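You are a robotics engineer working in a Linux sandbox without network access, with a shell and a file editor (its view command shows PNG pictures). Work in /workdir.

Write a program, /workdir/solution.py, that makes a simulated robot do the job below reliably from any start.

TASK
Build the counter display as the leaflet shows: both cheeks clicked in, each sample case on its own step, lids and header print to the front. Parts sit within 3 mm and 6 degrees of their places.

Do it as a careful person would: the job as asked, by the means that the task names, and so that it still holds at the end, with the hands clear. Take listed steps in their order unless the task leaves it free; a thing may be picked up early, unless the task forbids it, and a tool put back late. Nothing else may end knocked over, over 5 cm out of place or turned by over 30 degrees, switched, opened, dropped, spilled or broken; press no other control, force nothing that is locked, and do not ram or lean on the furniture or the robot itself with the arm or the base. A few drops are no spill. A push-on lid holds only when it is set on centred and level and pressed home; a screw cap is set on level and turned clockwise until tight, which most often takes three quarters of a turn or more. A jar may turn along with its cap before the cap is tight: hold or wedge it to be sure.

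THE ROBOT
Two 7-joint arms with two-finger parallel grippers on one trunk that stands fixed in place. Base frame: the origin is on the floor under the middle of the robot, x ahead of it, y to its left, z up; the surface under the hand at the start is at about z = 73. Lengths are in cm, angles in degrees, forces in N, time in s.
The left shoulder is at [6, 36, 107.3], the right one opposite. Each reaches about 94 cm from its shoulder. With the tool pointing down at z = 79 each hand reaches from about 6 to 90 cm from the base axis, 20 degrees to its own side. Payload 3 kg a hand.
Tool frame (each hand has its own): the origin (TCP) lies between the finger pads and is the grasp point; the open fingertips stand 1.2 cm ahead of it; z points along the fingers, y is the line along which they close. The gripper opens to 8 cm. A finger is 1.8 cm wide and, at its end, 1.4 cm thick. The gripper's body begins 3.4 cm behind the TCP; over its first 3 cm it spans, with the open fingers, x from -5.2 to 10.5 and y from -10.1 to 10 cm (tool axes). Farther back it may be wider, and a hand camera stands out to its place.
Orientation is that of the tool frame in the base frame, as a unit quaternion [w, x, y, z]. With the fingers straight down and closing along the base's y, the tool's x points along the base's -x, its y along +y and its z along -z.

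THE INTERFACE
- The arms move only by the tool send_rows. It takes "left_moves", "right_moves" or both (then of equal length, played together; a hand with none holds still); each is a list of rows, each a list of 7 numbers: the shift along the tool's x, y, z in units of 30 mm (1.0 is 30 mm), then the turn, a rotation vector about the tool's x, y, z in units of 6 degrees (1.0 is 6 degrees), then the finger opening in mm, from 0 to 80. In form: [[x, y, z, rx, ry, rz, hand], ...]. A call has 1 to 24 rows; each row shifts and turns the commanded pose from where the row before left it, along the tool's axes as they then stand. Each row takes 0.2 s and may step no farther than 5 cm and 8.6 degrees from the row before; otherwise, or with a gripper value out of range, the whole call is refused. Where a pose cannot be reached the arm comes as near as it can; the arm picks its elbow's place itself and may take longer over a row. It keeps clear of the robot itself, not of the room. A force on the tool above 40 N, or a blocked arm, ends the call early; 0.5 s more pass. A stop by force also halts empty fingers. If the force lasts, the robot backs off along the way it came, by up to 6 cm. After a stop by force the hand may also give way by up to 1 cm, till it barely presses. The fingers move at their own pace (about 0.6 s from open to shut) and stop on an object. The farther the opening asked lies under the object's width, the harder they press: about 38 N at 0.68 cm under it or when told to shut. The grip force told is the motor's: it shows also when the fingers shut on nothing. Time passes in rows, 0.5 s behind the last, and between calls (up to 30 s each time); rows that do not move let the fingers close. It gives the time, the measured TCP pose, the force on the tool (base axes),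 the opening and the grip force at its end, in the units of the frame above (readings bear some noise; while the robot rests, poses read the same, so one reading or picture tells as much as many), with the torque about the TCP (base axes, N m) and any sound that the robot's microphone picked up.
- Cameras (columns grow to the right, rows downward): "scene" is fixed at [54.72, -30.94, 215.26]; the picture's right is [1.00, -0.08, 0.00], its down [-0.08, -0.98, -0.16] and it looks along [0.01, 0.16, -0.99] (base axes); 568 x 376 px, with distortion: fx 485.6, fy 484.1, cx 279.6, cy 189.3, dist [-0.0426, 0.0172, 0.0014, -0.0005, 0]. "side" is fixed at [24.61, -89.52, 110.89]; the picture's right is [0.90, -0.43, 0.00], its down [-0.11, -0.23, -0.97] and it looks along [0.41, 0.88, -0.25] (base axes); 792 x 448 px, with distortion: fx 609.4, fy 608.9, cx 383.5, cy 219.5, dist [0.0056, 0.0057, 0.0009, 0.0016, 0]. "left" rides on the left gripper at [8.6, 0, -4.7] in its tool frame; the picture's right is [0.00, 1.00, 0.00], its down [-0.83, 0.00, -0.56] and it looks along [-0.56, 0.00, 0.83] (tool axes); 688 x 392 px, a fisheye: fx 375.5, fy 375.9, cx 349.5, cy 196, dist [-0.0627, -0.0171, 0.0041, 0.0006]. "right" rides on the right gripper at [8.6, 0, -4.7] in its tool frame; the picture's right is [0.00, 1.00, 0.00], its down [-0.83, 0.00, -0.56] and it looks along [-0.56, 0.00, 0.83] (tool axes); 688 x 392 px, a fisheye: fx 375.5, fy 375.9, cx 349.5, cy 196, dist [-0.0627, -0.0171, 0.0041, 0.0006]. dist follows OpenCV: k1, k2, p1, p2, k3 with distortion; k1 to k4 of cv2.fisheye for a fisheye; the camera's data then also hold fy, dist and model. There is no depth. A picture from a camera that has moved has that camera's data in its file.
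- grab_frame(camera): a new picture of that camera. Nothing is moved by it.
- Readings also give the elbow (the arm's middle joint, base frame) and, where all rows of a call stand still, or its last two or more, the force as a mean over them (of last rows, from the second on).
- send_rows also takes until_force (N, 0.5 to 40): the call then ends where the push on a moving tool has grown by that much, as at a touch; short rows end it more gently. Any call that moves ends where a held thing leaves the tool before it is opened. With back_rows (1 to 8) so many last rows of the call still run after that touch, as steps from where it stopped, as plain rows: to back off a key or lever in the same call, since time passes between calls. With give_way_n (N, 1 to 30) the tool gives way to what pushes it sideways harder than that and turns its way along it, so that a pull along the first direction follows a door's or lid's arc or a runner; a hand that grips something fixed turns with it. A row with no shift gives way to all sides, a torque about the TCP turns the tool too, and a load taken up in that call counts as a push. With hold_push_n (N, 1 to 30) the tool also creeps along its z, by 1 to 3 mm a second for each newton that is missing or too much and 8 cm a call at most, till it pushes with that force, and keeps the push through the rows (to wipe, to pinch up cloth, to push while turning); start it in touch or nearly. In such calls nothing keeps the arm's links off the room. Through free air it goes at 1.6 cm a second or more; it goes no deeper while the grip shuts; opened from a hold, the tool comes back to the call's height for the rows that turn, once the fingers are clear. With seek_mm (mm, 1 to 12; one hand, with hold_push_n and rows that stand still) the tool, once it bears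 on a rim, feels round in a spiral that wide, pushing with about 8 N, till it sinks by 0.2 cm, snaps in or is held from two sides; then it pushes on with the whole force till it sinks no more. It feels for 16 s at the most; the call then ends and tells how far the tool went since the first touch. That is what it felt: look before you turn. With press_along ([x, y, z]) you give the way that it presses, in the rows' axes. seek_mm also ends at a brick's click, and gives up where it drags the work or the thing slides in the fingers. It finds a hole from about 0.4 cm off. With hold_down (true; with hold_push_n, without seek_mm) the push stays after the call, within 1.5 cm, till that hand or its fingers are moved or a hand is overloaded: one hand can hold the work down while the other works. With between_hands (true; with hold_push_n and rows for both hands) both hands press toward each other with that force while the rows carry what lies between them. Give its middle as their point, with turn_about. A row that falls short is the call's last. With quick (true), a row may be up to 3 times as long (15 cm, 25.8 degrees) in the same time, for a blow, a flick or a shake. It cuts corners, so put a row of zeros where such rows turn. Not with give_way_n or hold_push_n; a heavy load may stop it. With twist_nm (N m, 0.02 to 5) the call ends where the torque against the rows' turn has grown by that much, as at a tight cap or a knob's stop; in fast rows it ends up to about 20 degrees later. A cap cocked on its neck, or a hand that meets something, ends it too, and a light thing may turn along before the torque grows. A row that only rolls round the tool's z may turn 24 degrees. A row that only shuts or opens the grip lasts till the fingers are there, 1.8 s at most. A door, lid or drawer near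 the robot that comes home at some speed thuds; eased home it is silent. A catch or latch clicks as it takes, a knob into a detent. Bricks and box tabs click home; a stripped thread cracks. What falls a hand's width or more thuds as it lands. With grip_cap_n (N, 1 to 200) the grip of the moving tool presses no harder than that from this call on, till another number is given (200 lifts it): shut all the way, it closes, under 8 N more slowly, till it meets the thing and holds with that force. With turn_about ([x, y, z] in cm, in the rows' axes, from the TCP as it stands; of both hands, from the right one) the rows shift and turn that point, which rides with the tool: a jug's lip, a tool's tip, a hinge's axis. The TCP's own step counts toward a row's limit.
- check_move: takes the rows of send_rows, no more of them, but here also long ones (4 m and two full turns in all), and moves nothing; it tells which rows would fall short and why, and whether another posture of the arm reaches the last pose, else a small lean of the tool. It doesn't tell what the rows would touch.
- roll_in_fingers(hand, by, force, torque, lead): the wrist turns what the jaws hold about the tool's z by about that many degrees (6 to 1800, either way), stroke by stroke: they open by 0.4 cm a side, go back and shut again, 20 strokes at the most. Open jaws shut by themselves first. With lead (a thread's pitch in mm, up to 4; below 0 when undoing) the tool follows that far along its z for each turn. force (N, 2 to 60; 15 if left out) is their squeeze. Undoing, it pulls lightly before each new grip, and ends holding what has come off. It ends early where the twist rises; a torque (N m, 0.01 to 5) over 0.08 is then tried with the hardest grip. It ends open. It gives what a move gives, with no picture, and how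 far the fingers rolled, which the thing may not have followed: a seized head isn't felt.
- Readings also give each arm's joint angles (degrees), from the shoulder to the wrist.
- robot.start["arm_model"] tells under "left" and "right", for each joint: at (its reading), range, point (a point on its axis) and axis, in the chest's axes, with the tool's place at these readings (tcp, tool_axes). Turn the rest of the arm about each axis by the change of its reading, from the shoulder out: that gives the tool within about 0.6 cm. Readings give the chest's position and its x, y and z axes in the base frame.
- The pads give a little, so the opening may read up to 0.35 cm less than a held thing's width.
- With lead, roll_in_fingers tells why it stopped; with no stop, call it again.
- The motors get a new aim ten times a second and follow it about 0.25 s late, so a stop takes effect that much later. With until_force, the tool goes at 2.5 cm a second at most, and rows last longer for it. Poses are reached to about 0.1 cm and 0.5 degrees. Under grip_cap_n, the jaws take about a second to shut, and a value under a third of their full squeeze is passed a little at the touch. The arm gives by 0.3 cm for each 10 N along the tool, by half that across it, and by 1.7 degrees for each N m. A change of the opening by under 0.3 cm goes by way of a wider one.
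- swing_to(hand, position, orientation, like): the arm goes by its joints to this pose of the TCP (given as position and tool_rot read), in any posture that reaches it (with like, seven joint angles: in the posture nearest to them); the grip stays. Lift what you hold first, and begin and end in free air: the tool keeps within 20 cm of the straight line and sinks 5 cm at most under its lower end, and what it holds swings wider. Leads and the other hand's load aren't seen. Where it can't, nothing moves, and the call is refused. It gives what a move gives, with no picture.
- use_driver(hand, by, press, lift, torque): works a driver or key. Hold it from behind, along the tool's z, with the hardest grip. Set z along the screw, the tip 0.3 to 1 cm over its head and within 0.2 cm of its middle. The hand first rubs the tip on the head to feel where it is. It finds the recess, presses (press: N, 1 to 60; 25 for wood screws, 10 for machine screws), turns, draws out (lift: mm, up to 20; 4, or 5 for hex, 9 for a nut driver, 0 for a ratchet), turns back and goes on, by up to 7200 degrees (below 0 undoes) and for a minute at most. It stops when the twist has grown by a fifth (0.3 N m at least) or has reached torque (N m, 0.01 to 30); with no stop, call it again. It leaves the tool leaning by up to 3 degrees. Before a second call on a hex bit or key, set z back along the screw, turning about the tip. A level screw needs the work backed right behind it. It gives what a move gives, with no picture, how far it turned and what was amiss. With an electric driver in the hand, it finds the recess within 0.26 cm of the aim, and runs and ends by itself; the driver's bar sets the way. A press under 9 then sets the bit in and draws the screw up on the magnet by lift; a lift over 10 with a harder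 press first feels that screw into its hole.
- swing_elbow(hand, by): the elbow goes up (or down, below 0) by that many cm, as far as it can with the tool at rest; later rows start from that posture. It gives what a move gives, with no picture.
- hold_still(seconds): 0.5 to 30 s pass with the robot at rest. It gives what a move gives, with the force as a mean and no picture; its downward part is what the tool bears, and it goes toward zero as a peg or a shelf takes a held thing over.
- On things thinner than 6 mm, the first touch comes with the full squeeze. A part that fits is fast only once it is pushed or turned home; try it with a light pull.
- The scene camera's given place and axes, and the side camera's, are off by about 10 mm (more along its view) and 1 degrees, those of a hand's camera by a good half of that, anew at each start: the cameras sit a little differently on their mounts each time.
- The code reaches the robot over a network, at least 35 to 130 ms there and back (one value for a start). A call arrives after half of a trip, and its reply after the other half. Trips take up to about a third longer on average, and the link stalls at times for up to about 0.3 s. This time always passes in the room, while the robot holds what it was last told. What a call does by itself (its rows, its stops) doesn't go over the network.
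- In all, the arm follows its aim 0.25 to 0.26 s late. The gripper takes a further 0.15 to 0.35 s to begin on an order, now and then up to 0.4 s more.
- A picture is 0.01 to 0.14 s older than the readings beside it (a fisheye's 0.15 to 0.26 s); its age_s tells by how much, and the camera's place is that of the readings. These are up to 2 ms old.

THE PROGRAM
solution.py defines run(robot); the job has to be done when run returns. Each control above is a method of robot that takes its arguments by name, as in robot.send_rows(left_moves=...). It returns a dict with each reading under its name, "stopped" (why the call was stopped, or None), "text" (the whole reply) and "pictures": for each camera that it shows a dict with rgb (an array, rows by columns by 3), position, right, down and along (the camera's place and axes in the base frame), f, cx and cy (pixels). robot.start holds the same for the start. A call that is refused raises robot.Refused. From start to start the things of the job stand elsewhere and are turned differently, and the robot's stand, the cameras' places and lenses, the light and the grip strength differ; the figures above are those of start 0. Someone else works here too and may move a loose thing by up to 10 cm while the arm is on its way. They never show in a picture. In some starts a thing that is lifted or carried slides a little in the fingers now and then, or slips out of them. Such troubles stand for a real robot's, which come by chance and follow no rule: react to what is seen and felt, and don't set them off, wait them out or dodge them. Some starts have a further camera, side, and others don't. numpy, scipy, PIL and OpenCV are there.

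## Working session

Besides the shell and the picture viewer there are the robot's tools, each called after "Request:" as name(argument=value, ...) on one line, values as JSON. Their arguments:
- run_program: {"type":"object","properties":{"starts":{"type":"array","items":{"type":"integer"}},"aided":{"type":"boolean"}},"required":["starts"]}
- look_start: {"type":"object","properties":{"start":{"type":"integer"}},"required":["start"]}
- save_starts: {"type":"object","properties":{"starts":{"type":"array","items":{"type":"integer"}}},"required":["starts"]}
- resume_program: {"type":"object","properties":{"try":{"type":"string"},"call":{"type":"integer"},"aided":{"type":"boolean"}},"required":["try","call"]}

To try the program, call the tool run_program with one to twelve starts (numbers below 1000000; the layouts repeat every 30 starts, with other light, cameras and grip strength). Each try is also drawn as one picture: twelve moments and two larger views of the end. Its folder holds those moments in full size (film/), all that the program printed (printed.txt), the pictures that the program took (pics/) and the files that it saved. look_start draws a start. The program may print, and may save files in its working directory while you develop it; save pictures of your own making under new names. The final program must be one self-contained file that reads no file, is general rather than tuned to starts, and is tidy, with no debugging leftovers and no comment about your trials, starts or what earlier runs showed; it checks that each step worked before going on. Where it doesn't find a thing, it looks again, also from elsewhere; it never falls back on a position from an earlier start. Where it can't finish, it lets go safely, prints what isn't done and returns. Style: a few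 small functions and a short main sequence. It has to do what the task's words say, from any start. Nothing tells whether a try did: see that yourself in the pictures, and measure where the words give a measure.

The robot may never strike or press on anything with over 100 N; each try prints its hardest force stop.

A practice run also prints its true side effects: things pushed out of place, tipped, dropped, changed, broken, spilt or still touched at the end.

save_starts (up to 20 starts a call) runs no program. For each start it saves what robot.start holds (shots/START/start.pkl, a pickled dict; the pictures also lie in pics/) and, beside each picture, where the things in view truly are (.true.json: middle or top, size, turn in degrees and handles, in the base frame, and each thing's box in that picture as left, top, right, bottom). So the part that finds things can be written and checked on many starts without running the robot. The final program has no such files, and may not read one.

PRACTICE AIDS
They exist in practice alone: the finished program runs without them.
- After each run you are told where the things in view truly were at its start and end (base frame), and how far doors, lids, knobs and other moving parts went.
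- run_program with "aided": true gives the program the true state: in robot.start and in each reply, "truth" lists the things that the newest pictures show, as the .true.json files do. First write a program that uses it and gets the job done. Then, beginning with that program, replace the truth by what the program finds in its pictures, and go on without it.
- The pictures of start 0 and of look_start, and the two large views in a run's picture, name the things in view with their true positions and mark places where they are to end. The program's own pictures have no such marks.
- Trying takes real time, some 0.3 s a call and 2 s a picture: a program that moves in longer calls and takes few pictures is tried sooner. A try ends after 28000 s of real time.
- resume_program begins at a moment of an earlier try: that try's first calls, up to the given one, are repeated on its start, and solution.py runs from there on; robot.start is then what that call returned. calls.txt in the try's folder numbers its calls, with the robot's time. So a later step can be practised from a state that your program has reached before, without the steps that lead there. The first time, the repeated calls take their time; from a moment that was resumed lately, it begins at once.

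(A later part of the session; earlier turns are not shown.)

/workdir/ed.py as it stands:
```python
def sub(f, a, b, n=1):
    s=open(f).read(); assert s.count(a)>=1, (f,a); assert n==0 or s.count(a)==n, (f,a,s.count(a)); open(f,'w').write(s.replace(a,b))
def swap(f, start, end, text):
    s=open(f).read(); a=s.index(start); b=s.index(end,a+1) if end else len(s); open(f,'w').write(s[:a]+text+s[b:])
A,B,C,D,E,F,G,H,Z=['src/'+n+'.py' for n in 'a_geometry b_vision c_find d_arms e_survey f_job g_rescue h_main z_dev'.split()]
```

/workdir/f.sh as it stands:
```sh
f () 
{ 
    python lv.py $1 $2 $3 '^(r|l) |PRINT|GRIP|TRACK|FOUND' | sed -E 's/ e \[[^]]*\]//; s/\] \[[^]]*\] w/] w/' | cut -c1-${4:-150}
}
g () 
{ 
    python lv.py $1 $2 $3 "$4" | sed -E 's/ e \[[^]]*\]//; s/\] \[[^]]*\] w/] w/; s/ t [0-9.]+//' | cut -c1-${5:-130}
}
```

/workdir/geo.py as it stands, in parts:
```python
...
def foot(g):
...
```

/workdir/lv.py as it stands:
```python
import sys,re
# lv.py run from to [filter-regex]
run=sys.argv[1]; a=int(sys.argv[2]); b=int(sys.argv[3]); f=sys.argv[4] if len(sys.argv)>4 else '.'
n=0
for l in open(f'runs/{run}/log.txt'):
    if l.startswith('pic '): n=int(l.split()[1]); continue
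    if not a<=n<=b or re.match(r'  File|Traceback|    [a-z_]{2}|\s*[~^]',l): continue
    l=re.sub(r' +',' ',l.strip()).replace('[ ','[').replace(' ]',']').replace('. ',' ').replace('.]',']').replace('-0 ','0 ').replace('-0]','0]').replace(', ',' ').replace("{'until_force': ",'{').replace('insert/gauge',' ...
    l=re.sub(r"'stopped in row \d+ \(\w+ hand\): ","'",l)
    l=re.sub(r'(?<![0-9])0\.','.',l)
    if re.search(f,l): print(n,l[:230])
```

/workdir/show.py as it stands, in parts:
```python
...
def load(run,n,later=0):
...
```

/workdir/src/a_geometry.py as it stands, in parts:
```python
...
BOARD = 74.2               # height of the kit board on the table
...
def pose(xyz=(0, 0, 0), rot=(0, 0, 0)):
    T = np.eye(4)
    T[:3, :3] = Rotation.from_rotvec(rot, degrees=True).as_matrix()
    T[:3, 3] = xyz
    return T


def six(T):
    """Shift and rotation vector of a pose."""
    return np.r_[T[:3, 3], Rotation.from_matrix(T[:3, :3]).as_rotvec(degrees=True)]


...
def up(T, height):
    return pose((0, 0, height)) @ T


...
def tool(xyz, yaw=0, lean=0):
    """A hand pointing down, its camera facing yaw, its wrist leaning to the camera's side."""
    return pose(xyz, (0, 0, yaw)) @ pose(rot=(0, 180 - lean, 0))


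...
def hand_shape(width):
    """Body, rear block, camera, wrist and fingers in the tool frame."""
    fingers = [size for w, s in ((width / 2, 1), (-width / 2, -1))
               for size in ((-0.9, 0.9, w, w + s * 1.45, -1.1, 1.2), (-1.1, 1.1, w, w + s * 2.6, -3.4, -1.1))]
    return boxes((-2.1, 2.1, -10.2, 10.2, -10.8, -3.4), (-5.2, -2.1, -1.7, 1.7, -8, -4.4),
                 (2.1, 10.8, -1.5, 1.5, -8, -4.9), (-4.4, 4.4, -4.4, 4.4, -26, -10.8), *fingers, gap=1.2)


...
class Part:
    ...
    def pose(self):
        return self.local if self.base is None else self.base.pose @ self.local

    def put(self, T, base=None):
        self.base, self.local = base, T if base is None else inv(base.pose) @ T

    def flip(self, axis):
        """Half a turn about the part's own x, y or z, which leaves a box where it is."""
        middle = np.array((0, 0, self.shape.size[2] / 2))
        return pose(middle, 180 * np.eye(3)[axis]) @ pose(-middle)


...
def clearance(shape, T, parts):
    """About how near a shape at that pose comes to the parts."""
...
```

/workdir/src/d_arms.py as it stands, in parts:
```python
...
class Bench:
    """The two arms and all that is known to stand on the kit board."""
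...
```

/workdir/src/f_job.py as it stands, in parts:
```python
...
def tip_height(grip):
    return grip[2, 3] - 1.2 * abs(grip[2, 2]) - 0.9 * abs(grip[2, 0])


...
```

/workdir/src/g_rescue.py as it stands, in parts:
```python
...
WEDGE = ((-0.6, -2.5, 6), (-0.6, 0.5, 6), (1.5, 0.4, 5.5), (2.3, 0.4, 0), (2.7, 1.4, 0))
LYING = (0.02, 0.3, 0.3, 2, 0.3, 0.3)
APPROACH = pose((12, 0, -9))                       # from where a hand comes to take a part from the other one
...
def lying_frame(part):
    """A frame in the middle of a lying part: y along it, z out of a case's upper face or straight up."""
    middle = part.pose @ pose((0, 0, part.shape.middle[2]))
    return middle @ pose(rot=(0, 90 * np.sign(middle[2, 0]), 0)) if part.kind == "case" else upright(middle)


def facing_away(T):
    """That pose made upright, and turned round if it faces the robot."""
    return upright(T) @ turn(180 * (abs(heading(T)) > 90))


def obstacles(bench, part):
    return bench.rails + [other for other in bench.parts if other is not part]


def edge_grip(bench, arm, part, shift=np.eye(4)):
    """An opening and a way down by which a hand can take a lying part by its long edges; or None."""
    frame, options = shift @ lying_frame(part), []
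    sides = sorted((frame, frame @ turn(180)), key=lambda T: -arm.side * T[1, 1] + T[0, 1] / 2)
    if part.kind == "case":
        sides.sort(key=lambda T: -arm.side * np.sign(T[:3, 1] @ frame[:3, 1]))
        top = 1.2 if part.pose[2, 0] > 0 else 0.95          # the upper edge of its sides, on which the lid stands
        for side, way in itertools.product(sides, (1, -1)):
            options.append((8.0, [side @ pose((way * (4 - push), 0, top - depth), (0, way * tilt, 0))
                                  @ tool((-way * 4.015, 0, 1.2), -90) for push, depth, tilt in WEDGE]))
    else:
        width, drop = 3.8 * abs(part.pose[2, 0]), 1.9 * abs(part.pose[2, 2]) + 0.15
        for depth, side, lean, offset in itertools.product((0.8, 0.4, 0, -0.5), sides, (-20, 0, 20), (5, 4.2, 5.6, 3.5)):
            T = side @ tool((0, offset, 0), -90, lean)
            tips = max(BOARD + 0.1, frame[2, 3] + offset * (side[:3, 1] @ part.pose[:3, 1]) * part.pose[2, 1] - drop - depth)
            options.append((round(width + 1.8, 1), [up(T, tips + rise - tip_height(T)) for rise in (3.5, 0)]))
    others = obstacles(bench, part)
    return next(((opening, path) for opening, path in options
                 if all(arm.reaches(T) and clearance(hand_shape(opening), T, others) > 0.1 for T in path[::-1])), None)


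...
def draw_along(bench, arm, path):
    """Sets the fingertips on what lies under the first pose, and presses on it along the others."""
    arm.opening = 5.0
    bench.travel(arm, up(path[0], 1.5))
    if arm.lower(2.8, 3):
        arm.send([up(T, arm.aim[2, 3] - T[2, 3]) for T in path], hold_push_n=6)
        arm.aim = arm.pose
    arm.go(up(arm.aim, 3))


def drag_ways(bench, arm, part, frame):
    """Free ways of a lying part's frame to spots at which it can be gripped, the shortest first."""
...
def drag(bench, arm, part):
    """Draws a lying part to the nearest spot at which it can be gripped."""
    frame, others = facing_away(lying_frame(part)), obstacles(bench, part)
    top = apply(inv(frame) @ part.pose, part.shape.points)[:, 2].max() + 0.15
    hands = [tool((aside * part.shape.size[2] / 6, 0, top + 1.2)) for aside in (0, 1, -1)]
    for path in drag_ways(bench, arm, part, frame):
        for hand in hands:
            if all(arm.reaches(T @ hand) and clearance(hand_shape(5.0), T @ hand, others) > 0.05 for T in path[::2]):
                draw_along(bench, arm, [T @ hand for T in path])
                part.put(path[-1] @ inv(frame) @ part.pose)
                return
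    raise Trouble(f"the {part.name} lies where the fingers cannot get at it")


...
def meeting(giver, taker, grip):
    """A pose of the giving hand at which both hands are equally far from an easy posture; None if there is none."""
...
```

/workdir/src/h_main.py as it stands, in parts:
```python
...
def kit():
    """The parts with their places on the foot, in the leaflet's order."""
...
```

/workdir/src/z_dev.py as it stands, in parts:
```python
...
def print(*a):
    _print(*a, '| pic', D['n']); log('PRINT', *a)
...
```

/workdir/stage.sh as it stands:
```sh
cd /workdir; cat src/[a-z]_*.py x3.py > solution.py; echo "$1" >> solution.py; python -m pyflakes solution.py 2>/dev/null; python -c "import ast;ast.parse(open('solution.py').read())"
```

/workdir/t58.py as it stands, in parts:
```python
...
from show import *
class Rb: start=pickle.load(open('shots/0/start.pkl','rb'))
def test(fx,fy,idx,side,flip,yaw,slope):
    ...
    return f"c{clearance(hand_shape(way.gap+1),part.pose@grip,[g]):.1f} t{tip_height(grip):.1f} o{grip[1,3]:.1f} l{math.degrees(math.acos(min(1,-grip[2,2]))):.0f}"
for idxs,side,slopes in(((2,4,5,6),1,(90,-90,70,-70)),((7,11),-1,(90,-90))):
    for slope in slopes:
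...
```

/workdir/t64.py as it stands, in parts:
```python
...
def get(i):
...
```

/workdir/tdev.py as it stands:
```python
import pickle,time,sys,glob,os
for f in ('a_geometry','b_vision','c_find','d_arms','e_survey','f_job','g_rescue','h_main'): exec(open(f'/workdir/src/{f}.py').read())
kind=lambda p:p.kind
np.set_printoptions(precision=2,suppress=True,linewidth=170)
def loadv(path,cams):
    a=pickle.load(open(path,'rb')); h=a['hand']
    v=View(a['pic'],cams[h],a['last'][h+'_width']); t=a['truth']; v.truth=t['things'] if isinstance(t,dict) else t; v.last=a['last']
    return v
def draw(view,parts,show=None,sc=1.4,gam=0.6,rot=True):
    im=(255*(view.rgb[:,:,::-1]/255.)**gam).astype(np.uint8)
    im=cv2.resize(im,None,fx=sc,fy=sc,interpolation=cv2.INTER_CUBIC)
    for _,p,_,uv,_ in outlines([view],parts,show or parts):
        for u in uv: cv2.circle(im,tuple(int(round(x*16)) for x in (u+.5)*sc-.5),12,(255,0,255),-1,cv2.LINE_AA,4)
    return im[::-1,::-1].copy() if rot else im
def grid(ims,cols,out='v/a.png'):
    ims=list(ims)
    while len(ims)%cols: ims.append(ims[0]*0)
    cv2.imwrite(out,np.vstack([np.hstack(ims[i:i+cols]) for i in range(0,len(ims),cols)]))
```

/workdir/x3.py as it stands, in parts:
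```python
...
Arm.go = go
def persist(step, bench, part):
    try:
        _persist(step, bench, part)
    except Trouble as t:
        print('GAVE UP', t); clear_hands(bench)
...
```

```bash
cd /workdir && rm /tmp/loc{20,24,35,37,38,40,41}.pkl; export OMP_NUM_THREADS=1; (python t64.py 38 20 35 40 37 41 24 > /tmp/a.txt &) ; cat > t66.py <<'EOF'
from show import *
class Rb: start=pickle.load(open('shots/0/start.pkl','rb'))
b=Bench(Rb); b.foot.local=pose((62.8,0,BOARD)); b.board=b.foot.pose
k=kit(); order=k[0]+k[1]+k[2]; part=order[5]
for p in order[:5]: p.put(b.foot.pose@p.place,b.foot); b.parts.append(p)
g=b.arms[1]; t=b.arms[-1]; b.parts.append(part)
easy = {side: pose(rot=(0, -25, 0)) @ tool((0, 0, 0), -90 * side) for side in (1, -1)}
for lean in (20,0,-10,-20,-30):
  for off in (5,5.6):
    part.put(b.board@pose((0,28,.15))@pose(rot=(0,90,0))@pose((0,0,-1.9)))
    T=lying_frame(part)@tool((0,off,0),-90,lean); T=up(T,BOARD+.1-tip_height(T)); g.local=g.aim=T; g.shape=hand_shape(3.7); part.put(part.pose,g); g.load=part
    if inv(part.local)[1,3]<0: part.local=part.local@part.flip(2)
    out=[]
    for o,l in ((0,0),(0,10),(-1.25,0),(-1.25,10),(-2.5,10)):
        x=tool((0,o,0),90,l); x=up(x,1.6-tip_height(x))
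        out.append('%.1f/%d%s'%(clearance(hand_shape(3.2),part.pose@x,[g]),norm(six(inv(easy[1]) @ easy[-1] @ inv(part.local @ x))[3:] / 2),'' if meeting(g,t,x) is not None else 'X'))
    print(lean,off,out)
EOF
python t66.py
```

```text
20 5 ['0.9/45', '1.6/46', '1.0/45', '1.8/46', '2.1/46']
20 5.6 ['0.9/45', '1.6/46', '1.2/45', '1.8/46', '2.4/46']
0 5 ['0.8/44', '1.3/45', '0.8/44', '1.3/45', '1.3/45']
0 5.6 ['0.8/44', '1.3/45', '0.9/44', '1.3/45', '1.8/45']
-10 5 ['-0.8/45', '-0.1/45', '0.4/45', '0.6/45', '0.8/45']
-10 5.6 ['-0.2/45', '0.5/45', '0.5/45', '0.6/45', '0.9/45']
-20 5 ['-1.9/45', '-1.6/45', '-1.1/45', '-0.6/45', '0.1/45']
-20 5.6 ['-1.6/45', '-1.1/45', '-0.7/45', '-0.0/45', '0.1/45']
-30 5 ['-2.1/46', '-2.1/45', '-2.0/46', '-1.6/45', '-0.5/45']
-30 5.6 ['-2.1/46', '-2.0/45', '-1.6/46', '-1.1/45', '-0.5/45']
```

```bash
cd /workdir && export OMP_NUM_THREADS=1; sed -i 's/sides, (-20, 0, 20), (5, 4.2, 5.6, 3.5))/sides, (20, 10, 0), (5, 4.2, 5.6, 3.5))/' src/g_rescue.py; cat > t67.py <<'EOF'
from t64 import *
b,views,part,err=get(45); arm=b.arms[-1]
frame=facing_away(lying_frame(part)); others=obstacles(b,part); lie=inv(frame)@part.pose
print([(o.name,round(clearance(part.shape,part.pose,[o]),2),(inv(b.board)@o.pose)[:2,3]) for o in others if clearance(part.shape,part.pose,[o])<2])
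n=0
for p in drag_ways(b,arm,part,frame):
    n+=1; print(six(inv(b.board)@p[-1]),len(p))
    if n>3: break
for x in range(-12,12,2):
  print(x,[('%.1f'%clearance(part.shape,G@lie,others))+('g' if edge_grip(b,arm,part,G@inv(frame)) else ' ') for y in (-14,-15,-16,-17,-20,-26,-30,-38) for G in [b.board@pose((x,y,2.33))]])
EOF
python t67.py; sleep 100; cat /tmp/a.txt
```

```text
[('holder', np.float64(-0.31), array([ -0.98, -14.55])), ('foot', np.float64(1.88), array([-0.06,  0.03])), ('green case', np.float64(1.3), array([  3.79, -27.9 ])), ('yellow case', np.float64(0.33), array([ -9.01, -27.77]))]
[ -3.35 -17.59   2.33  -0.     0.     1.76] 11
[ -3.35 -17.59   2.33  -0.     0.     1.76] 11
[ -3.35 -17.59   2.33  -0.     0.     1.76] 15
[ -4.25 -15.8    2.33  -0.     0.     1.76] 11
-12 ['-0.9g', '0.1g', '-0.6g', '-1.2g', '-1.2 ', '-1.2 ', '-1.2 ', '-1.2 ']
-10 ['-0.9g', '-0.0g', '-0.7g', '-1.2g', '-1.2 ', '-1.2 ', '-1.2 ', '-1.2 ']
-8 ['-0.9g', '-0.1g', '-0.7g', '-1.2g', '-1.2 ', '-1.2 ', '-1.2 ', '-1.1 ']
-6 ['-0.9g', '-0.2g', '-0.7g', '-1.2g', '-1.2 ', '-1.2 ', '-1.2 ', '-1.1g']
-4 ['-0.9g', '-0.4g', '-0.4g', '-0.4g', '-0.5 ', '-0.8 ', '-1.1 ', '-1.1g']
-2 ['-0.9g', '-0.4g', '-0.4g', '-0.5g', '-0.5 ', '0.7 ', '0.3 ', '0.3g']
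0 ['-0.9g', '-0.4g', '-0.5g', '-1.0g', '-1.2 ', '-1.2 ', '-1.2 ', '-1.2g']
2 ['-0.9g', '-0.4g', '-0.5g', '-1.2g', '-1.2 ', '-1.2 ', '-1.2 ', '-1.2g']
4 ['-0.9g', '-0.4g', '-0.5g', '-1.2g', '-1.2 ', '-1.2 ', '-1.1 ', '-1.2 ']
6 ['-0.9g', '-0.4g', '-0.5g', '-1.1 ', '-1.2 ', '-1.2 ', '-1.2 ', '-1.2 ']
8 ['-0.9 ', '-0.4 ', '-0.5 ', '-1.2 ', '-1.2 ', '-1.2 ', '-1.2 ', '-1.2 ']
10 ['-0.9g', '0.1g', '-0.0g', '-1.0g', '-1.1 ', '-1.2 ', '-1.2 ', '-1.2 ']
38 red case [  11.4   -15.55    2.41 -179.48] grip 8.0 [ 13.63 -15.53   4.24  90.48] cpu 0
20 white lip [-2.25 18.12  1.45  0.2 ] grip 5.6 [ -2.26  21.62   1.92 -89.8 ] cpu 0
```

```bash
cd /workdir && export OMP_NUM_THREADS=1; python - <<'EOF'
from ed import *
sub(G,'''    hands = [tool((aside * part.shape.size[2] / 6, 0, top + 1.2)) for aside in (0, 1, -1)]
''','''    hands = [tool((aside * part.shape.size[2] / 6, along, top + 1.2)) for along in (0, 2, -2) for aside in (0, 1, -1)]
    if part.kind == "case":
        hands += [tool((0, along, top + 1.2), -90 * arm.side) for along in (0, 2, -2)]
''')
sub(G,"clearance(hand_shape(5.0), T @ hand","clearance(hand_shape(SPREAD), T @ hand")
sub(G,"    arm.opening = 5.0\n","    arm.opening = SPREAD\n")
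sub(G,"LYING = (","SPREAD = 4.0                                       # of fingers that press on a part to draw it along\nLYING = (")
EOF
python t64.py 45 26 18; cat /tmp/a.txt; sed -i 's/for idxs,side,slopes in(((2,4,5,6),1,(90,-90,70,-70)),((7,11),-1,(90,-90))):/for idxs,side,slopes in(((2,4,5,6),1,(90,-70)),):/' t58.py; time python t58.py
```

```text
45 black case [  -5.14  -18.49    2.33 -153.24] drag 11 [  -3.35  -17.59    2.33 -178.24] grip 8.0 [ -0.69 -17.46   3.24  91.91] cpu 1
26 black case [  -7.52  -18.13    2.36 -131.54] drag 22 [ -7.69 -15.31   2.36 178.46] grip 8.0 [-10.49 -15.23   2.57 -91.27] cpu 1
18 yellow case [ -9.21 -27.67   1.21   2.8 ] drag 22 [ -8.72 -37.66   1.21   2.8 ] grip 8.0 [ -6.01 -37.56   2.2   92.8 ] cpu 1
38 red case [  11.4   -15.55    2.41 -179.48] grip 8.0 [ 13.63 -15.53   4.24  90.48] cpu 0
20 white lip [-2.25 18.12  1.45  0.2 ] grip 5.6 [ -2.26  21.62   1.92 -89.8 ] cpu 0
35 white lip [ 1.98 31.05  1.45 -4.4 ] drag 6 [-0.02 31.2   1.45 -4.4 ] grip 5.6 [  0.36  36.19   1.86 -94.4 ] cpu 2
1 90 0 ['c1.6 t1.6 o0.0 l10', 'c1.6 t1.6 o0.0 l10', 'c1.6 t1.6 o0.0 l10', 'c1.6 t1.6 o0.0 l10', 'c1.6 t1.6 o0.0 l10', 'c1.6 t1.6 o0.0 l10', 'c1.6 t1.6 o0.0 l10', 'c1.6 t1.6 o0.0 l10', 'c1.6 t1.6 o0.0 l10', 'c1.6 t1.6 o0.0 l10', 'c1.6 t1.6 o0.0 l10', 'c1.6 t1.6 o0.0 l10']
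1 -70 0 ['c1.5 t1.6 o-2.5 l5', 'c1.5 t1.6 o-2.5 l5', 'c1.5 t1.6 o-2.5 l5', 'c1.5 t1.6 o-2.5 l5', 'c1.5 t1.6 o-2.5 l5', 'c1.5 t1.6 o-2.5 l5', 'c1.5 t1.6 o-2.5 l5', 'c1.5 t1.6 o-2.5 l5', 'c1.5 t1.6 o-2.5 l5', 'c1.5 t1.6 o-2.5 l5', 'c1.5 t1.6 o-2.5 l5', 'c1.5 t1.6 o-2.5 l5']
real	0m4.075s
user	0m3.858s
sys	0m0.106s
```

```bash
cd /workdir && python - <<'EOF'
from ed import *
sub('x3.py',"def persist(step, bench, part):\n","def persist(step, bench, part):\n    if part.kind in SKIP and not (step is make_room and 'lip' not in SKIP): return\n")
EOF
sh stage.sh "CHANCE={'case':1}; SEED=2; TILT=(4,10); SPAN=(17,25); SKIP=('lip','header'); PATIENCE=1"
```

```text
(no output)
```

Request:
run_program(starts=[126,128], aided=true)

```text
start 126: the program ran to its end; ended at 2121 s after 811 calls; force stops 1, the hardest at 40 N; side effects: sample blue on the floor; sample green was dropped, not set down; sample red was dropped, not set down; sample yellow was dropped, not set down; sample black was dropped, not set down; picture: runs/027_start126/film.png
truly, at the start (base frame, cm): display lip middle [58.3, 23.0, 76.1], turned -90.0 degrees; display lip middle [62.9, 23.0, 76.1], turned -90.0 degrees; display lip middle [67.5, 23.0, 76.1], turned -90.0 degrees; display lip middle [72.1, 23.0, 76.1], turned -90.0 degrees; display lip middle [76.7, 23.0, 76.1], turned -90.0 degrees; black sample case middle [70.5, -32.5, 78.2], turned -88.0 degrees; red sample case middle [82.7, -32.9, 78.2], turned -92.0 degrees; yellow sample case middle [64.4, -32.2, 78.2], turned -88.0 degrees; green sample case middle [76.6, -32.4, 78.2], turned -92.0 degrees; blue sample case middle [58.3, -32.9, 78.2], turned -88.0 degrees; header card middle [82.1, 23.0, 81.8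], turned -90.0 degrees; left cheek middle [71.8, 9.8, 82.0], turned -90.0 degrees; right cheek middle [71.8, -18.8, 82.0], turned -90.0 degrees; stepped display foot middle [72.8, -4.5, 79.1], turned -90.0 degrees; display kit board middle [70.8, -4.5, 74.8], turned -90.0 degrees
truly, at the end (base frame, cm): display lip middle [58.2, 23.1, 76.1], turned -90.0 degrees; display lip middle [62.8, 23.1, 76.1], turned -90.0 degrees; display lip middle [67.4, 23.1, 76.1], turned -90.0 degrees; display lip middle [72.0, 23.0, 76.1], turned -90.0 degrees; display lip middle [76.6, 23.0, 76.1], turned -90.0 degrees; black sample case middle [58.0, -19.5, 75.4], turned -34.0 degrees; red sample case middle [91.1, -23.3, 76.1], turned -87.0 degrees; yellow sample case middle [57.4, -35.1, 75.4], turned -62.0 degrees; green sample case middle [74.8, -21.5, 76.4], turned -91.0 degrees; blue sample case middle [49.4, -84.6, 1.2], turned -134.0 degrees; header card middle [82.2, 23.0, 81.8], turned -90.0 degrees; left cheek middle [72.2, 2.3, 82.6], turned -90.0 degrees; right cheek middle [72.2, -11.3, 82.6], turned -90.0 degrees; reject base with a missing corner middle [42.0, 66.0, 86.1], turned 98.0 degrees
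STAGED black case [ -2.4 -15.5  13.2]
the black case slipped out of the right hand | pic 30
the fingers find no room at the black case | pic 43
the black case was not found | pic 55
the fingers find no room at the black case | pic 61
GAVE UP the black case could not be put in | pic 61
STAGED red case [  9.1 -26.7  17.1]
the red case slipped out of the right hand | pic 63
the fingers missed the red case | pic 76
the red case was not found | pic 83
the red case lies where the fingers cannot get at it | pic 88
the red case lies where the fingers cannot get at it | pic 95
GAVE UP the red case could not be put in | pic 95
STAGED yellow case [-11.5 -26.8  16.5]
the yellow case slipped out of the right hand | pic 97
the yellow case was not found | pic 104
the yellow case was not found | pic 109
the yellow case was not found | pic 114
the yellow case was not found | pic 121
the yellow case was not found | pic 126
the yellow case was not found | pic 131
GAVE UP the yellow case could not be put in | pic 131
STAGED green case [  3.6 -15.4  12.5]
the green case slipped out of the right hand | pic 133
the fingers missed the green case | pic 146
the green case was not found | pic 153
the green case is no longer where it was | pic 159
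the green case is no longer where it was | pic 172
GAVE UP the green case could not be put in | pic 172
the blue case is no longer where it was | pic 173
the blue case is no longer where it was | pic 174
the blue case is no longer where it was | pic 175
the blue case was not found | pic 182
the blue case was not found | pic 187
the blue case was not found | pic 192
the blue case was not found | pic 199
the blue case was not found | pic 204
the blue case was not found | pic 209
GAVE UP the blue case could not be put in | pic 209
t 2119.8 pics 209 cpu 1861 | pic 209

start 128: the program ran to its end; ended at 1559 s after 725 calls; force stops 1, the hardest at 40 N; side effects: sample red was dropped, not set down; sample black was dropped, not set down; sample green was dropped, not set down; picture: runs/027_start128/film.png
truly, at the start (base frame, cm): display lip middle [48.3, 18.0, 76.1], turned -90.0 degrees; display lip middle [52.9, 18.0, 76.1], turned -90.0 degrees; display lip middle [57.5, 18.0, 76.1], turned -90.0 degrees; display lip middle [62.1, 18.0, 76.1], turned -90.0 degrees; display lip middle [66.7, 18.0, 76.1], turned -90.0 degrees; black sample case middle [60.5, -37.5, 78.2], turned -88.0 degrees; red sample case middle [72.7, -37.9, 78.2], turned -92.0 degrees; yellow sample case middle [54.4, -37.2, 78.2], turned -88.0 degrees; green sample case middle [66.6, -37.4, 78.2], turned -92.0 degrees; blue sample case middle [48.3, -37.9, 78.2], turned -88.0 degrees; header card middle [72.1, 18.0, 81.8], turned -90.0 degrees; left cheek middle [61.8, 4.8, 82.0], turned -90.0 degrees; right cheek middle [61.8, -23.8, 82.0], turned -90.0 degrees; stepped display foot middle [62.8, -9.5, 79.1], turned -90.0 degrees; display kit board middle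 [60.8, -9.5, 74.8], turned -90.0 degrees
truly, at the end (base frame, cm): display lip middle [48.8, 17.5, 76.1], turned -88.0 degrees; display lip middle [53.4, 17.6, 76.1], turned -88.0 degrees; display lip middle [58.0, 17.7, 76.1], turned -88.0 degrees; display lip middle [62.6, 17.8, 76.1], turned -88.0 degrees; display lip middle [67.2, 18.0, 76.1], turned -88.0 degrees; black sample case middle [74.5, -24.5, 75.4], turned -89.0 degrees; red sample case middle [59.8, -9.7, 82.0], turned -89.0 degrees; yellow sample case middle [65.3, -25.0, 76.6], turned -93.0 degrees; green sample case middle [67.7, -9.6, 86.0], turned -88.0 degrees; blue sample case middle [71.8, -9.3, 88.0], turned -88.0 degrees; header card middle [72.8, 18.1, 81.8], turned -88.0 degrees; left cheek middle [63.5, -2.8, 82.6], turned -88.0 degrees; right cheek middle [64.0, -16.4, 82.6], turned -88.0 degrees; reject base with a missing corner middle [32.0, 61.0, 86.1], turned 98.0 degrees; ribbed case lid middle [17.0, 64.0, 86.4], turned -7.0 degrees
STAGED black case [ -2.4 -15.3  11. ]
the black case slipped out of the right hand | pic 34
the fingers missed the black case | pic 42
the black case lies where the fingers cannot get at it | pic 49
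the black case lies where the fingers cannot get at it | pic 56
GAVE UP the black case could not be put in | pic 56
STAGED red case [  9.2 -26.8  17. ]
the red case slipped out of the right hand | pic 58
the red case was not found | pic 70
the yellow case is no longer where it was | pic 84
STAGED yellow case [ -3.9 -15.6   9.8]
the yellow case slipped out of the right hand | pic 93
the fingers find no room at the yellow case | pic 101
the fingers find no room at the yellow case | pic 109
GAVE UP the yellow case could not be put in | pic 109
STAGED green case [  4.7 -26.8  18.6]
the green case slipped out of the right hand | pic 111
STAGED blue case [ -3.8 -15.6   6.3]
the blue case slipped out of the right hand | pic 131
t 1556.0 pics 147 cpu 614 | pic 147
```

```bash
cd /workdir; . ./f.sh; for r in 126 128; do echo == $r; g 027_start$r 28 175 'STAGED|PRINT|FOUND|TRACK (fetch|hand_over)|fetch/drag [0-9]+ \{.hold|GRIP' 125 | sed -E 's/moved \[[^]]*\] //; s/the (black|red|green|yellow|blue) case //' | grep -v "not found" | uniq; done
```

```text
== 126
29 GRIP black case right [0 0 5.7] tips 4.50 lean 0 cpu .2
30 STAGED black case [-2.38 -15.53 13.15 0 -.16 2.23]
30 PRINT slipped out of the right hand
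37 FOUND [('black case' .84)]
37 r fetch/drag 41 {'hold_push_n': 6} [57.99 -19.57 77.92] F [-.5 -.2 4.3] w 3.94
42 FOUND [('black case' .94)]
43 TRACK fetch black case err [-.02 .03 .06 -.29 90] sup .77
43 PRINT the fingers find no room at the black case
50 FOUND [('black case' .91)]
50 r fetch/drag 24 {'hold_push_n': 6} [60.72 -21.21 77.93] F [-.5 .8 5.2] w 3.93
55 FOUND [('black case' .37)]
60 FOUND [('black case' .95)]
61 TRACK fetch black case err [-.01 .09 .05 .47 90] sup .80
61 PRINT the fingers find no room at the black case
61 PRINT GAVE UP could not be put in
62 GRIP red case right [0 0 5.7] tips 4.50 lean 0 cpu .1
63 STAGED red case [9.11 -26.69 17.1 .08 .08 -2.47]
63 PRINT slipped out of the right hand
70 FOUND [('red case' .94)]
70 r fetch/drag 18 {'hold_push_n': 6} [84.16 -23.08 79.72] F [-3.0 .0 6.6] w 3.97
75 FOUND [('red case' .88)]
76 TRACK fetch red case err [.07 -.01 -.28 .31 69] sup .88
76 PRINT the fingers missed the red case
83 FOUND [('red case' .48)]
88 FOUND [('red case' .63)]
88 PRINT lies where the fingers cannot get at it
95 FOUND [('red case' .65)]
95 PRINT lies where the fingers cannot get at it
95 PRINT GAVE UP could not be put in
96 GRIP yellow case right [0 -3.5 5.7] tips 4.50 lean 0 cpu .3
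97 STAGED yellow case [-11.45 -26.76 16.51 -.13 .18 45.4]
97 PRINT slipped out of the right hand
104 FOUND [('yellow case' .25)]
109 FOUND [('yellow case' .28)]
114 FOUND [('yellow case' .26)]
121 FOUND [('yellow case' .25)]
126 FOUND [('yellow case' .3)]
131 FOUND [('yellow case' .32)]
131 PRINT GAVE UP could not be put in
132 GRIP green case right [0 0 5.7] tips 4.50 lean 0 cpu .1
133 STAGED green case [3.64 -15.43 12.5 0 .16 -2.47]
133 PRINT slipped out of the right hand
140 FOUND [('green case' .84)]
140 r fetch/drag 4 {'hold_push_n': 6} [70.21 -23.41 79.02] F [.0 .4 5.0] w 4.0
145 FOUND [('green case' .88)]
146 TRACK fetch green case err [.1 .06 -.15 .2 90] sup .84
146 PRINT the fingers missed the green case
153 FOUND [('green case' .48)]
158 FOUND [('green case' .89)]
159 TRACK fetch green case err [.15 .15 -.95 -1.32 90] sup .59
159 PRINT is no longer where it was
166 FOUND [('green case' .67)]
171 FOUND [('green case' .6)]
172 TRACK fetch green case err [2.46 -2.15 -.2 -2.34 90] sup .50
172 PRINT is no longer where it was
172 PRINT GAVE UP could not be put in
173 PRINT is no longer where it was
174 PRINT is no longer where it was
175 PRINT is no longer where it was
== 128
33 GRIP black case right [0 0 5.7] tips 4.50 lean 0 cpu .2
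34 STAGED black case [-2.45 -15.32 10.97 .16 -.16 1.82]
34 PRINT slipped out of the right hand
41 FOUND [('black case' .8)]
42 TRACK fetch black case err [-.07 .05 .07 -.29 90] sup .74
42 PRINT the fingers missed the black case
49 FOUND [('black case' .91)]
49 PRINT lies where the fingers cannot get at it
56 FOUND [('black case' .93)]
56 PRINT lies where the fingers cannot get at it
56 PRINT GAVE UP could not be put in
57 GRIP red case right [0 0 5.7] tips 4.50 lean 0 cpu .2
58 STAGED red case [9.21 -26.84 17.01 -.08 0 -2.07]
58 PRINT slipped out of the right hand
65 FOUND [('red case' .92)]
65 r fetch/drag 23 {'hold_push_n': 6} [73.18 -49.17 77.91] F [-1.2 1.6 6.2] w 3.95
70 FOUND [('red case' .34)]
75 FOUND [('red case' .96)]
76 TRACK fetch red case err [.03 .06 .05 .44 90] sup .86
76 GRIP red case left [0 5.4 5.89] tips 4.50 lean 15 cpu .4
78 TRACK hand_over red case err [.33 -.09 -.09 -1.18 69] sup .70
78 GRIP red case left [0 5.4 7.69] tips 6.35 lean 10 cpu .7
79 TRACK hand_over red case err [.28 .02 -.12 -1.71 69] sup .74
79 GRIP red case left [0 5.4 7.69] tips 6.35 lean 10 cpu .6
83 GRIP yellow case right [0 0 7.55] tips 6.35 lean 0 cpu .4
84 PRINT is no longer where it was
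91 FOUND [('yellow case' .94)]
92 GRIP yellow case right [0 0 5.7] tips 4.50 lean 0 cpu .1
93 STAGED yellow case [-3.89 -15.6 9.85 .24 .09 3.12]
93 PRINT slipped out of the right hand
100 FOUND [('yellow case' .94)]
101 TRACK fetch yellow case err [.13 .07 -.28 -.26 90] sup .85
101 PRINT the fingers find no room at the yellow case
108 FOUND [('yellow case' .93)]
109 TRACK fetch yellow case err [.11 .06 -.25 -.38 90] sup .81
109 PRINT the fingers find no room at the yellow case
109 PRINT GAVE UP could not be put in
110 GRIP green case right [0 0 5.7] tips 4.50 lean 0 cpu .2
111 STAGED green case [4.71 -26.85 18.56 0 -.24 -2.23]
111 PRINT slipped out of the right hand
118 FOUND [('green case' .91)]
119 TRACK fetch green case err [.06 .02 .04 .39 90] sup .64
119 GRIP green case left [0 5.4 5.89] tips 4.50 lean 15 cpu .5
121 TRACK hand_over green case err [0 .16 -.02 .78 23] sup .82
121 GRIP green case left [0 5.4 5.89] tips 4.50 lean 15 cpu .2
122 TRACK hand_over green case err [-.08 .12 -.04 .22 23] sup .84
122 GRIP green case left [0 5.4 5.89] tips 4.50 lean 15 cpu .3
130 GRIP blue case right [0 0 5.7] tips 4.50 lean 0 cpu .2
131 STAGED blue case [-3.78 -15.6 6.26 -.08 .08 2.8]
131 PRINT slipped out of the right hand
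138 FOUND [('blue case' .93)]
139 TRACK fetch blue case err [.12 -.05 .05 -.67 90] sup .85
139 GRIP blue case left [0 5.4 6.79] tips 5.40 lean 15 cpu .3
141 TRACK hand_over blue case err [.13 .05 -.09 -.42 71] sup .81
141 GRIP blue case left [0 5.4 6.79] tips 5.40 lean 15 cpu .2
142 TRACK hand_over blue case err [.23 .02 -.07 -.21 71] sup .82
142 GRIP blue case left [0 5.4 6.79] tips 5.40 lean 15 cpu .3
145 GRIP blue case right [0 0 7.55] tips 6.35 lean 0 cpu .5
147 PRINT pics 147 cpu 614
```

```bash
cd /workdir && . ./f.sh; g 027_start128 42 42 '^r fetch' 120 | tail -10; g 027_start126 146 146 '^r fetch' 120 | tail -8;  g 027_start126 76 76 '^r fetch' 120 | tail -7; echo OK; g 027_start128 76 76 '^r fetch' 120 | tail -7;  g 027_start128 139 139 '^r fetch' 120 | tail -7; python show.py 027_start128 3 0.7 42 46 101 027_start126:146 027_start126:101 027_start126:43
```

```text
42 r fetch 3 [66.95 -24.83 82.43] F [-.4 1.2 .2] w 7.93
42 r fetch 1 [66.68 -24.64 82.2] F [-.6 .1 -.3] w 7.93
42 r fetch 1 [66.59 -24.59 81.85] F [.3 .8 .0] w 7.93
42 r fetch 1 [66.49 -24.57 81.56] F [.2 -.3 1.0] w 7.93
42 r fetch 25 {10} [66.58 -24.57 78.58] F [-1.2 -.5 -.2] w 7.93
42 r fetch 19 {10} [68.73 -24.49 78.62] F [-.4 .0 .9] w 7.93
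42 r fetch 9 {10} [69.64 -24.35 78.31] F [.2 .2 .3] w 7.93
42 r fetch 9 {10} [70.18 -24.44 77.79] F [-1.5 -1.3 7.7] w 7.93
42 r fetch 4 [70.08 -24.45 77.95] F [.1 -.3 1.2] w .0 ['the force on the tool passed its limit at 40 N (the readings are
42 r fetch 3 [70.11 -24.47 79.7] F [1.3 .2 .6] w .0
146 r fetch 1 [69.37 -22.36 81.79] F [-.4 .3 .4] w 7.99
146 r fetch 1 [69.46 -22.51 81.52] F [.0 .0 .3] w 7.99
146 r fetch 26 {10} [69.35 -21.84 78.56] F [1.0 -1.2 .8] w 7.99
146 r fetch 18 {10} [71.55 -21.86 78.53] F [-.8 -.6 5.8] w 7.98
146 r fetch 9 {10} [72.49 -21.83 78.82] F [-1.6 .2 2.7] w 7.98 ['touch']
146 r fetch 15 {10} [72.75 -21.82 78.78] F [.3 -.4 2.6] w 8.0 ['touch']
146 r fetch 4 [72.79 -21.87 78.81] F [-.6 -.9 1.4] w .78 ['the force on the tool passed its limit at 40 N (the readings 
146 r fetch 3 [72.84 -21.92 80.77] F [-.5 .2 -.4] w .0
76 r fetch 1 [81.79 -23.05 81.04] F [.0 -.7 -.5] w 7.96
76 r fetch 26 {10} [82.84 -23.12 78.48] F [-.6 -1.2 4.8] w 7.97
76 r fetch 17 {10} [84.68 -23.12 78.8] F [-.1 .6 .1] w 7.99
76 r fetch 9 {10} [85.83 -23.07 78.93] F [.4 -.2 .2] w 7.96
76 r fetch 9 {10} [86.47 -23.12 78.09] F [.7 .3 2.6] w 7.99
76 r fetch 4 [87.13 -23.16 79.23] F [13.1 .5 11.9] w 3.23
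76 r fetch 3 [86.62 -23.1 80.27] F [2.9 .1 1.7] w 2.84
OK
76 r fetch 1 [72.18 -48.87 80.7] F [.8 -.7 .7] w 7.96
76 r fetch 25 {10} [72.32 -48.91 77.74] F [-.4 .4 .3] w 7.96
76 r fetch 18 {10} [74.24 -48.79 77.7] F [-6.2 -1.0 -1.8] w 7.99
76 r fetch 9 {10} [75.19 -48.77 77.75] F [-.1 -.3 1.1] w 7.99 ['touch']
76 r fetch 12 {10} [75.22 -48.78 77.74] F [.1 -.2 1.2] w 7.99 ['touch']
76 r fetch 4 [75.16 -48.72 77.76] F [.6 -.4 2.8] w 7.88
76 r fetch 3 [75.06 -48.79 79.6] F [-.2 .2 -.1] w 7.88
139 r fetch 1 [52.13 -25.47 80.79] F [.0 .9 .7] w 8.01
139 r fetch 26 {10} [52.08 -25.45 77.74] F [-.3 -.5 -.1] w 8.01
139 r fetch 18 {10} [50.13 -25.58 77.69] F [-.1 .4 .1] w 8.01
139 r fetch 9 {10} [49.07 -25.63 77.42] F [.3 -.2 -.4] w 8.01
139 r fetch 9 {10} [48.76 -25.67 76.38] F [-.3 .6 .2] w 8.01
139 r fetch 4 [48.76 -25.68 76.38] F [.3 .1 .2] w 7.94
139 r fetch 3 [48.65 -25.67 78.34] F [.4 -.9 -.6] w 7.94
```

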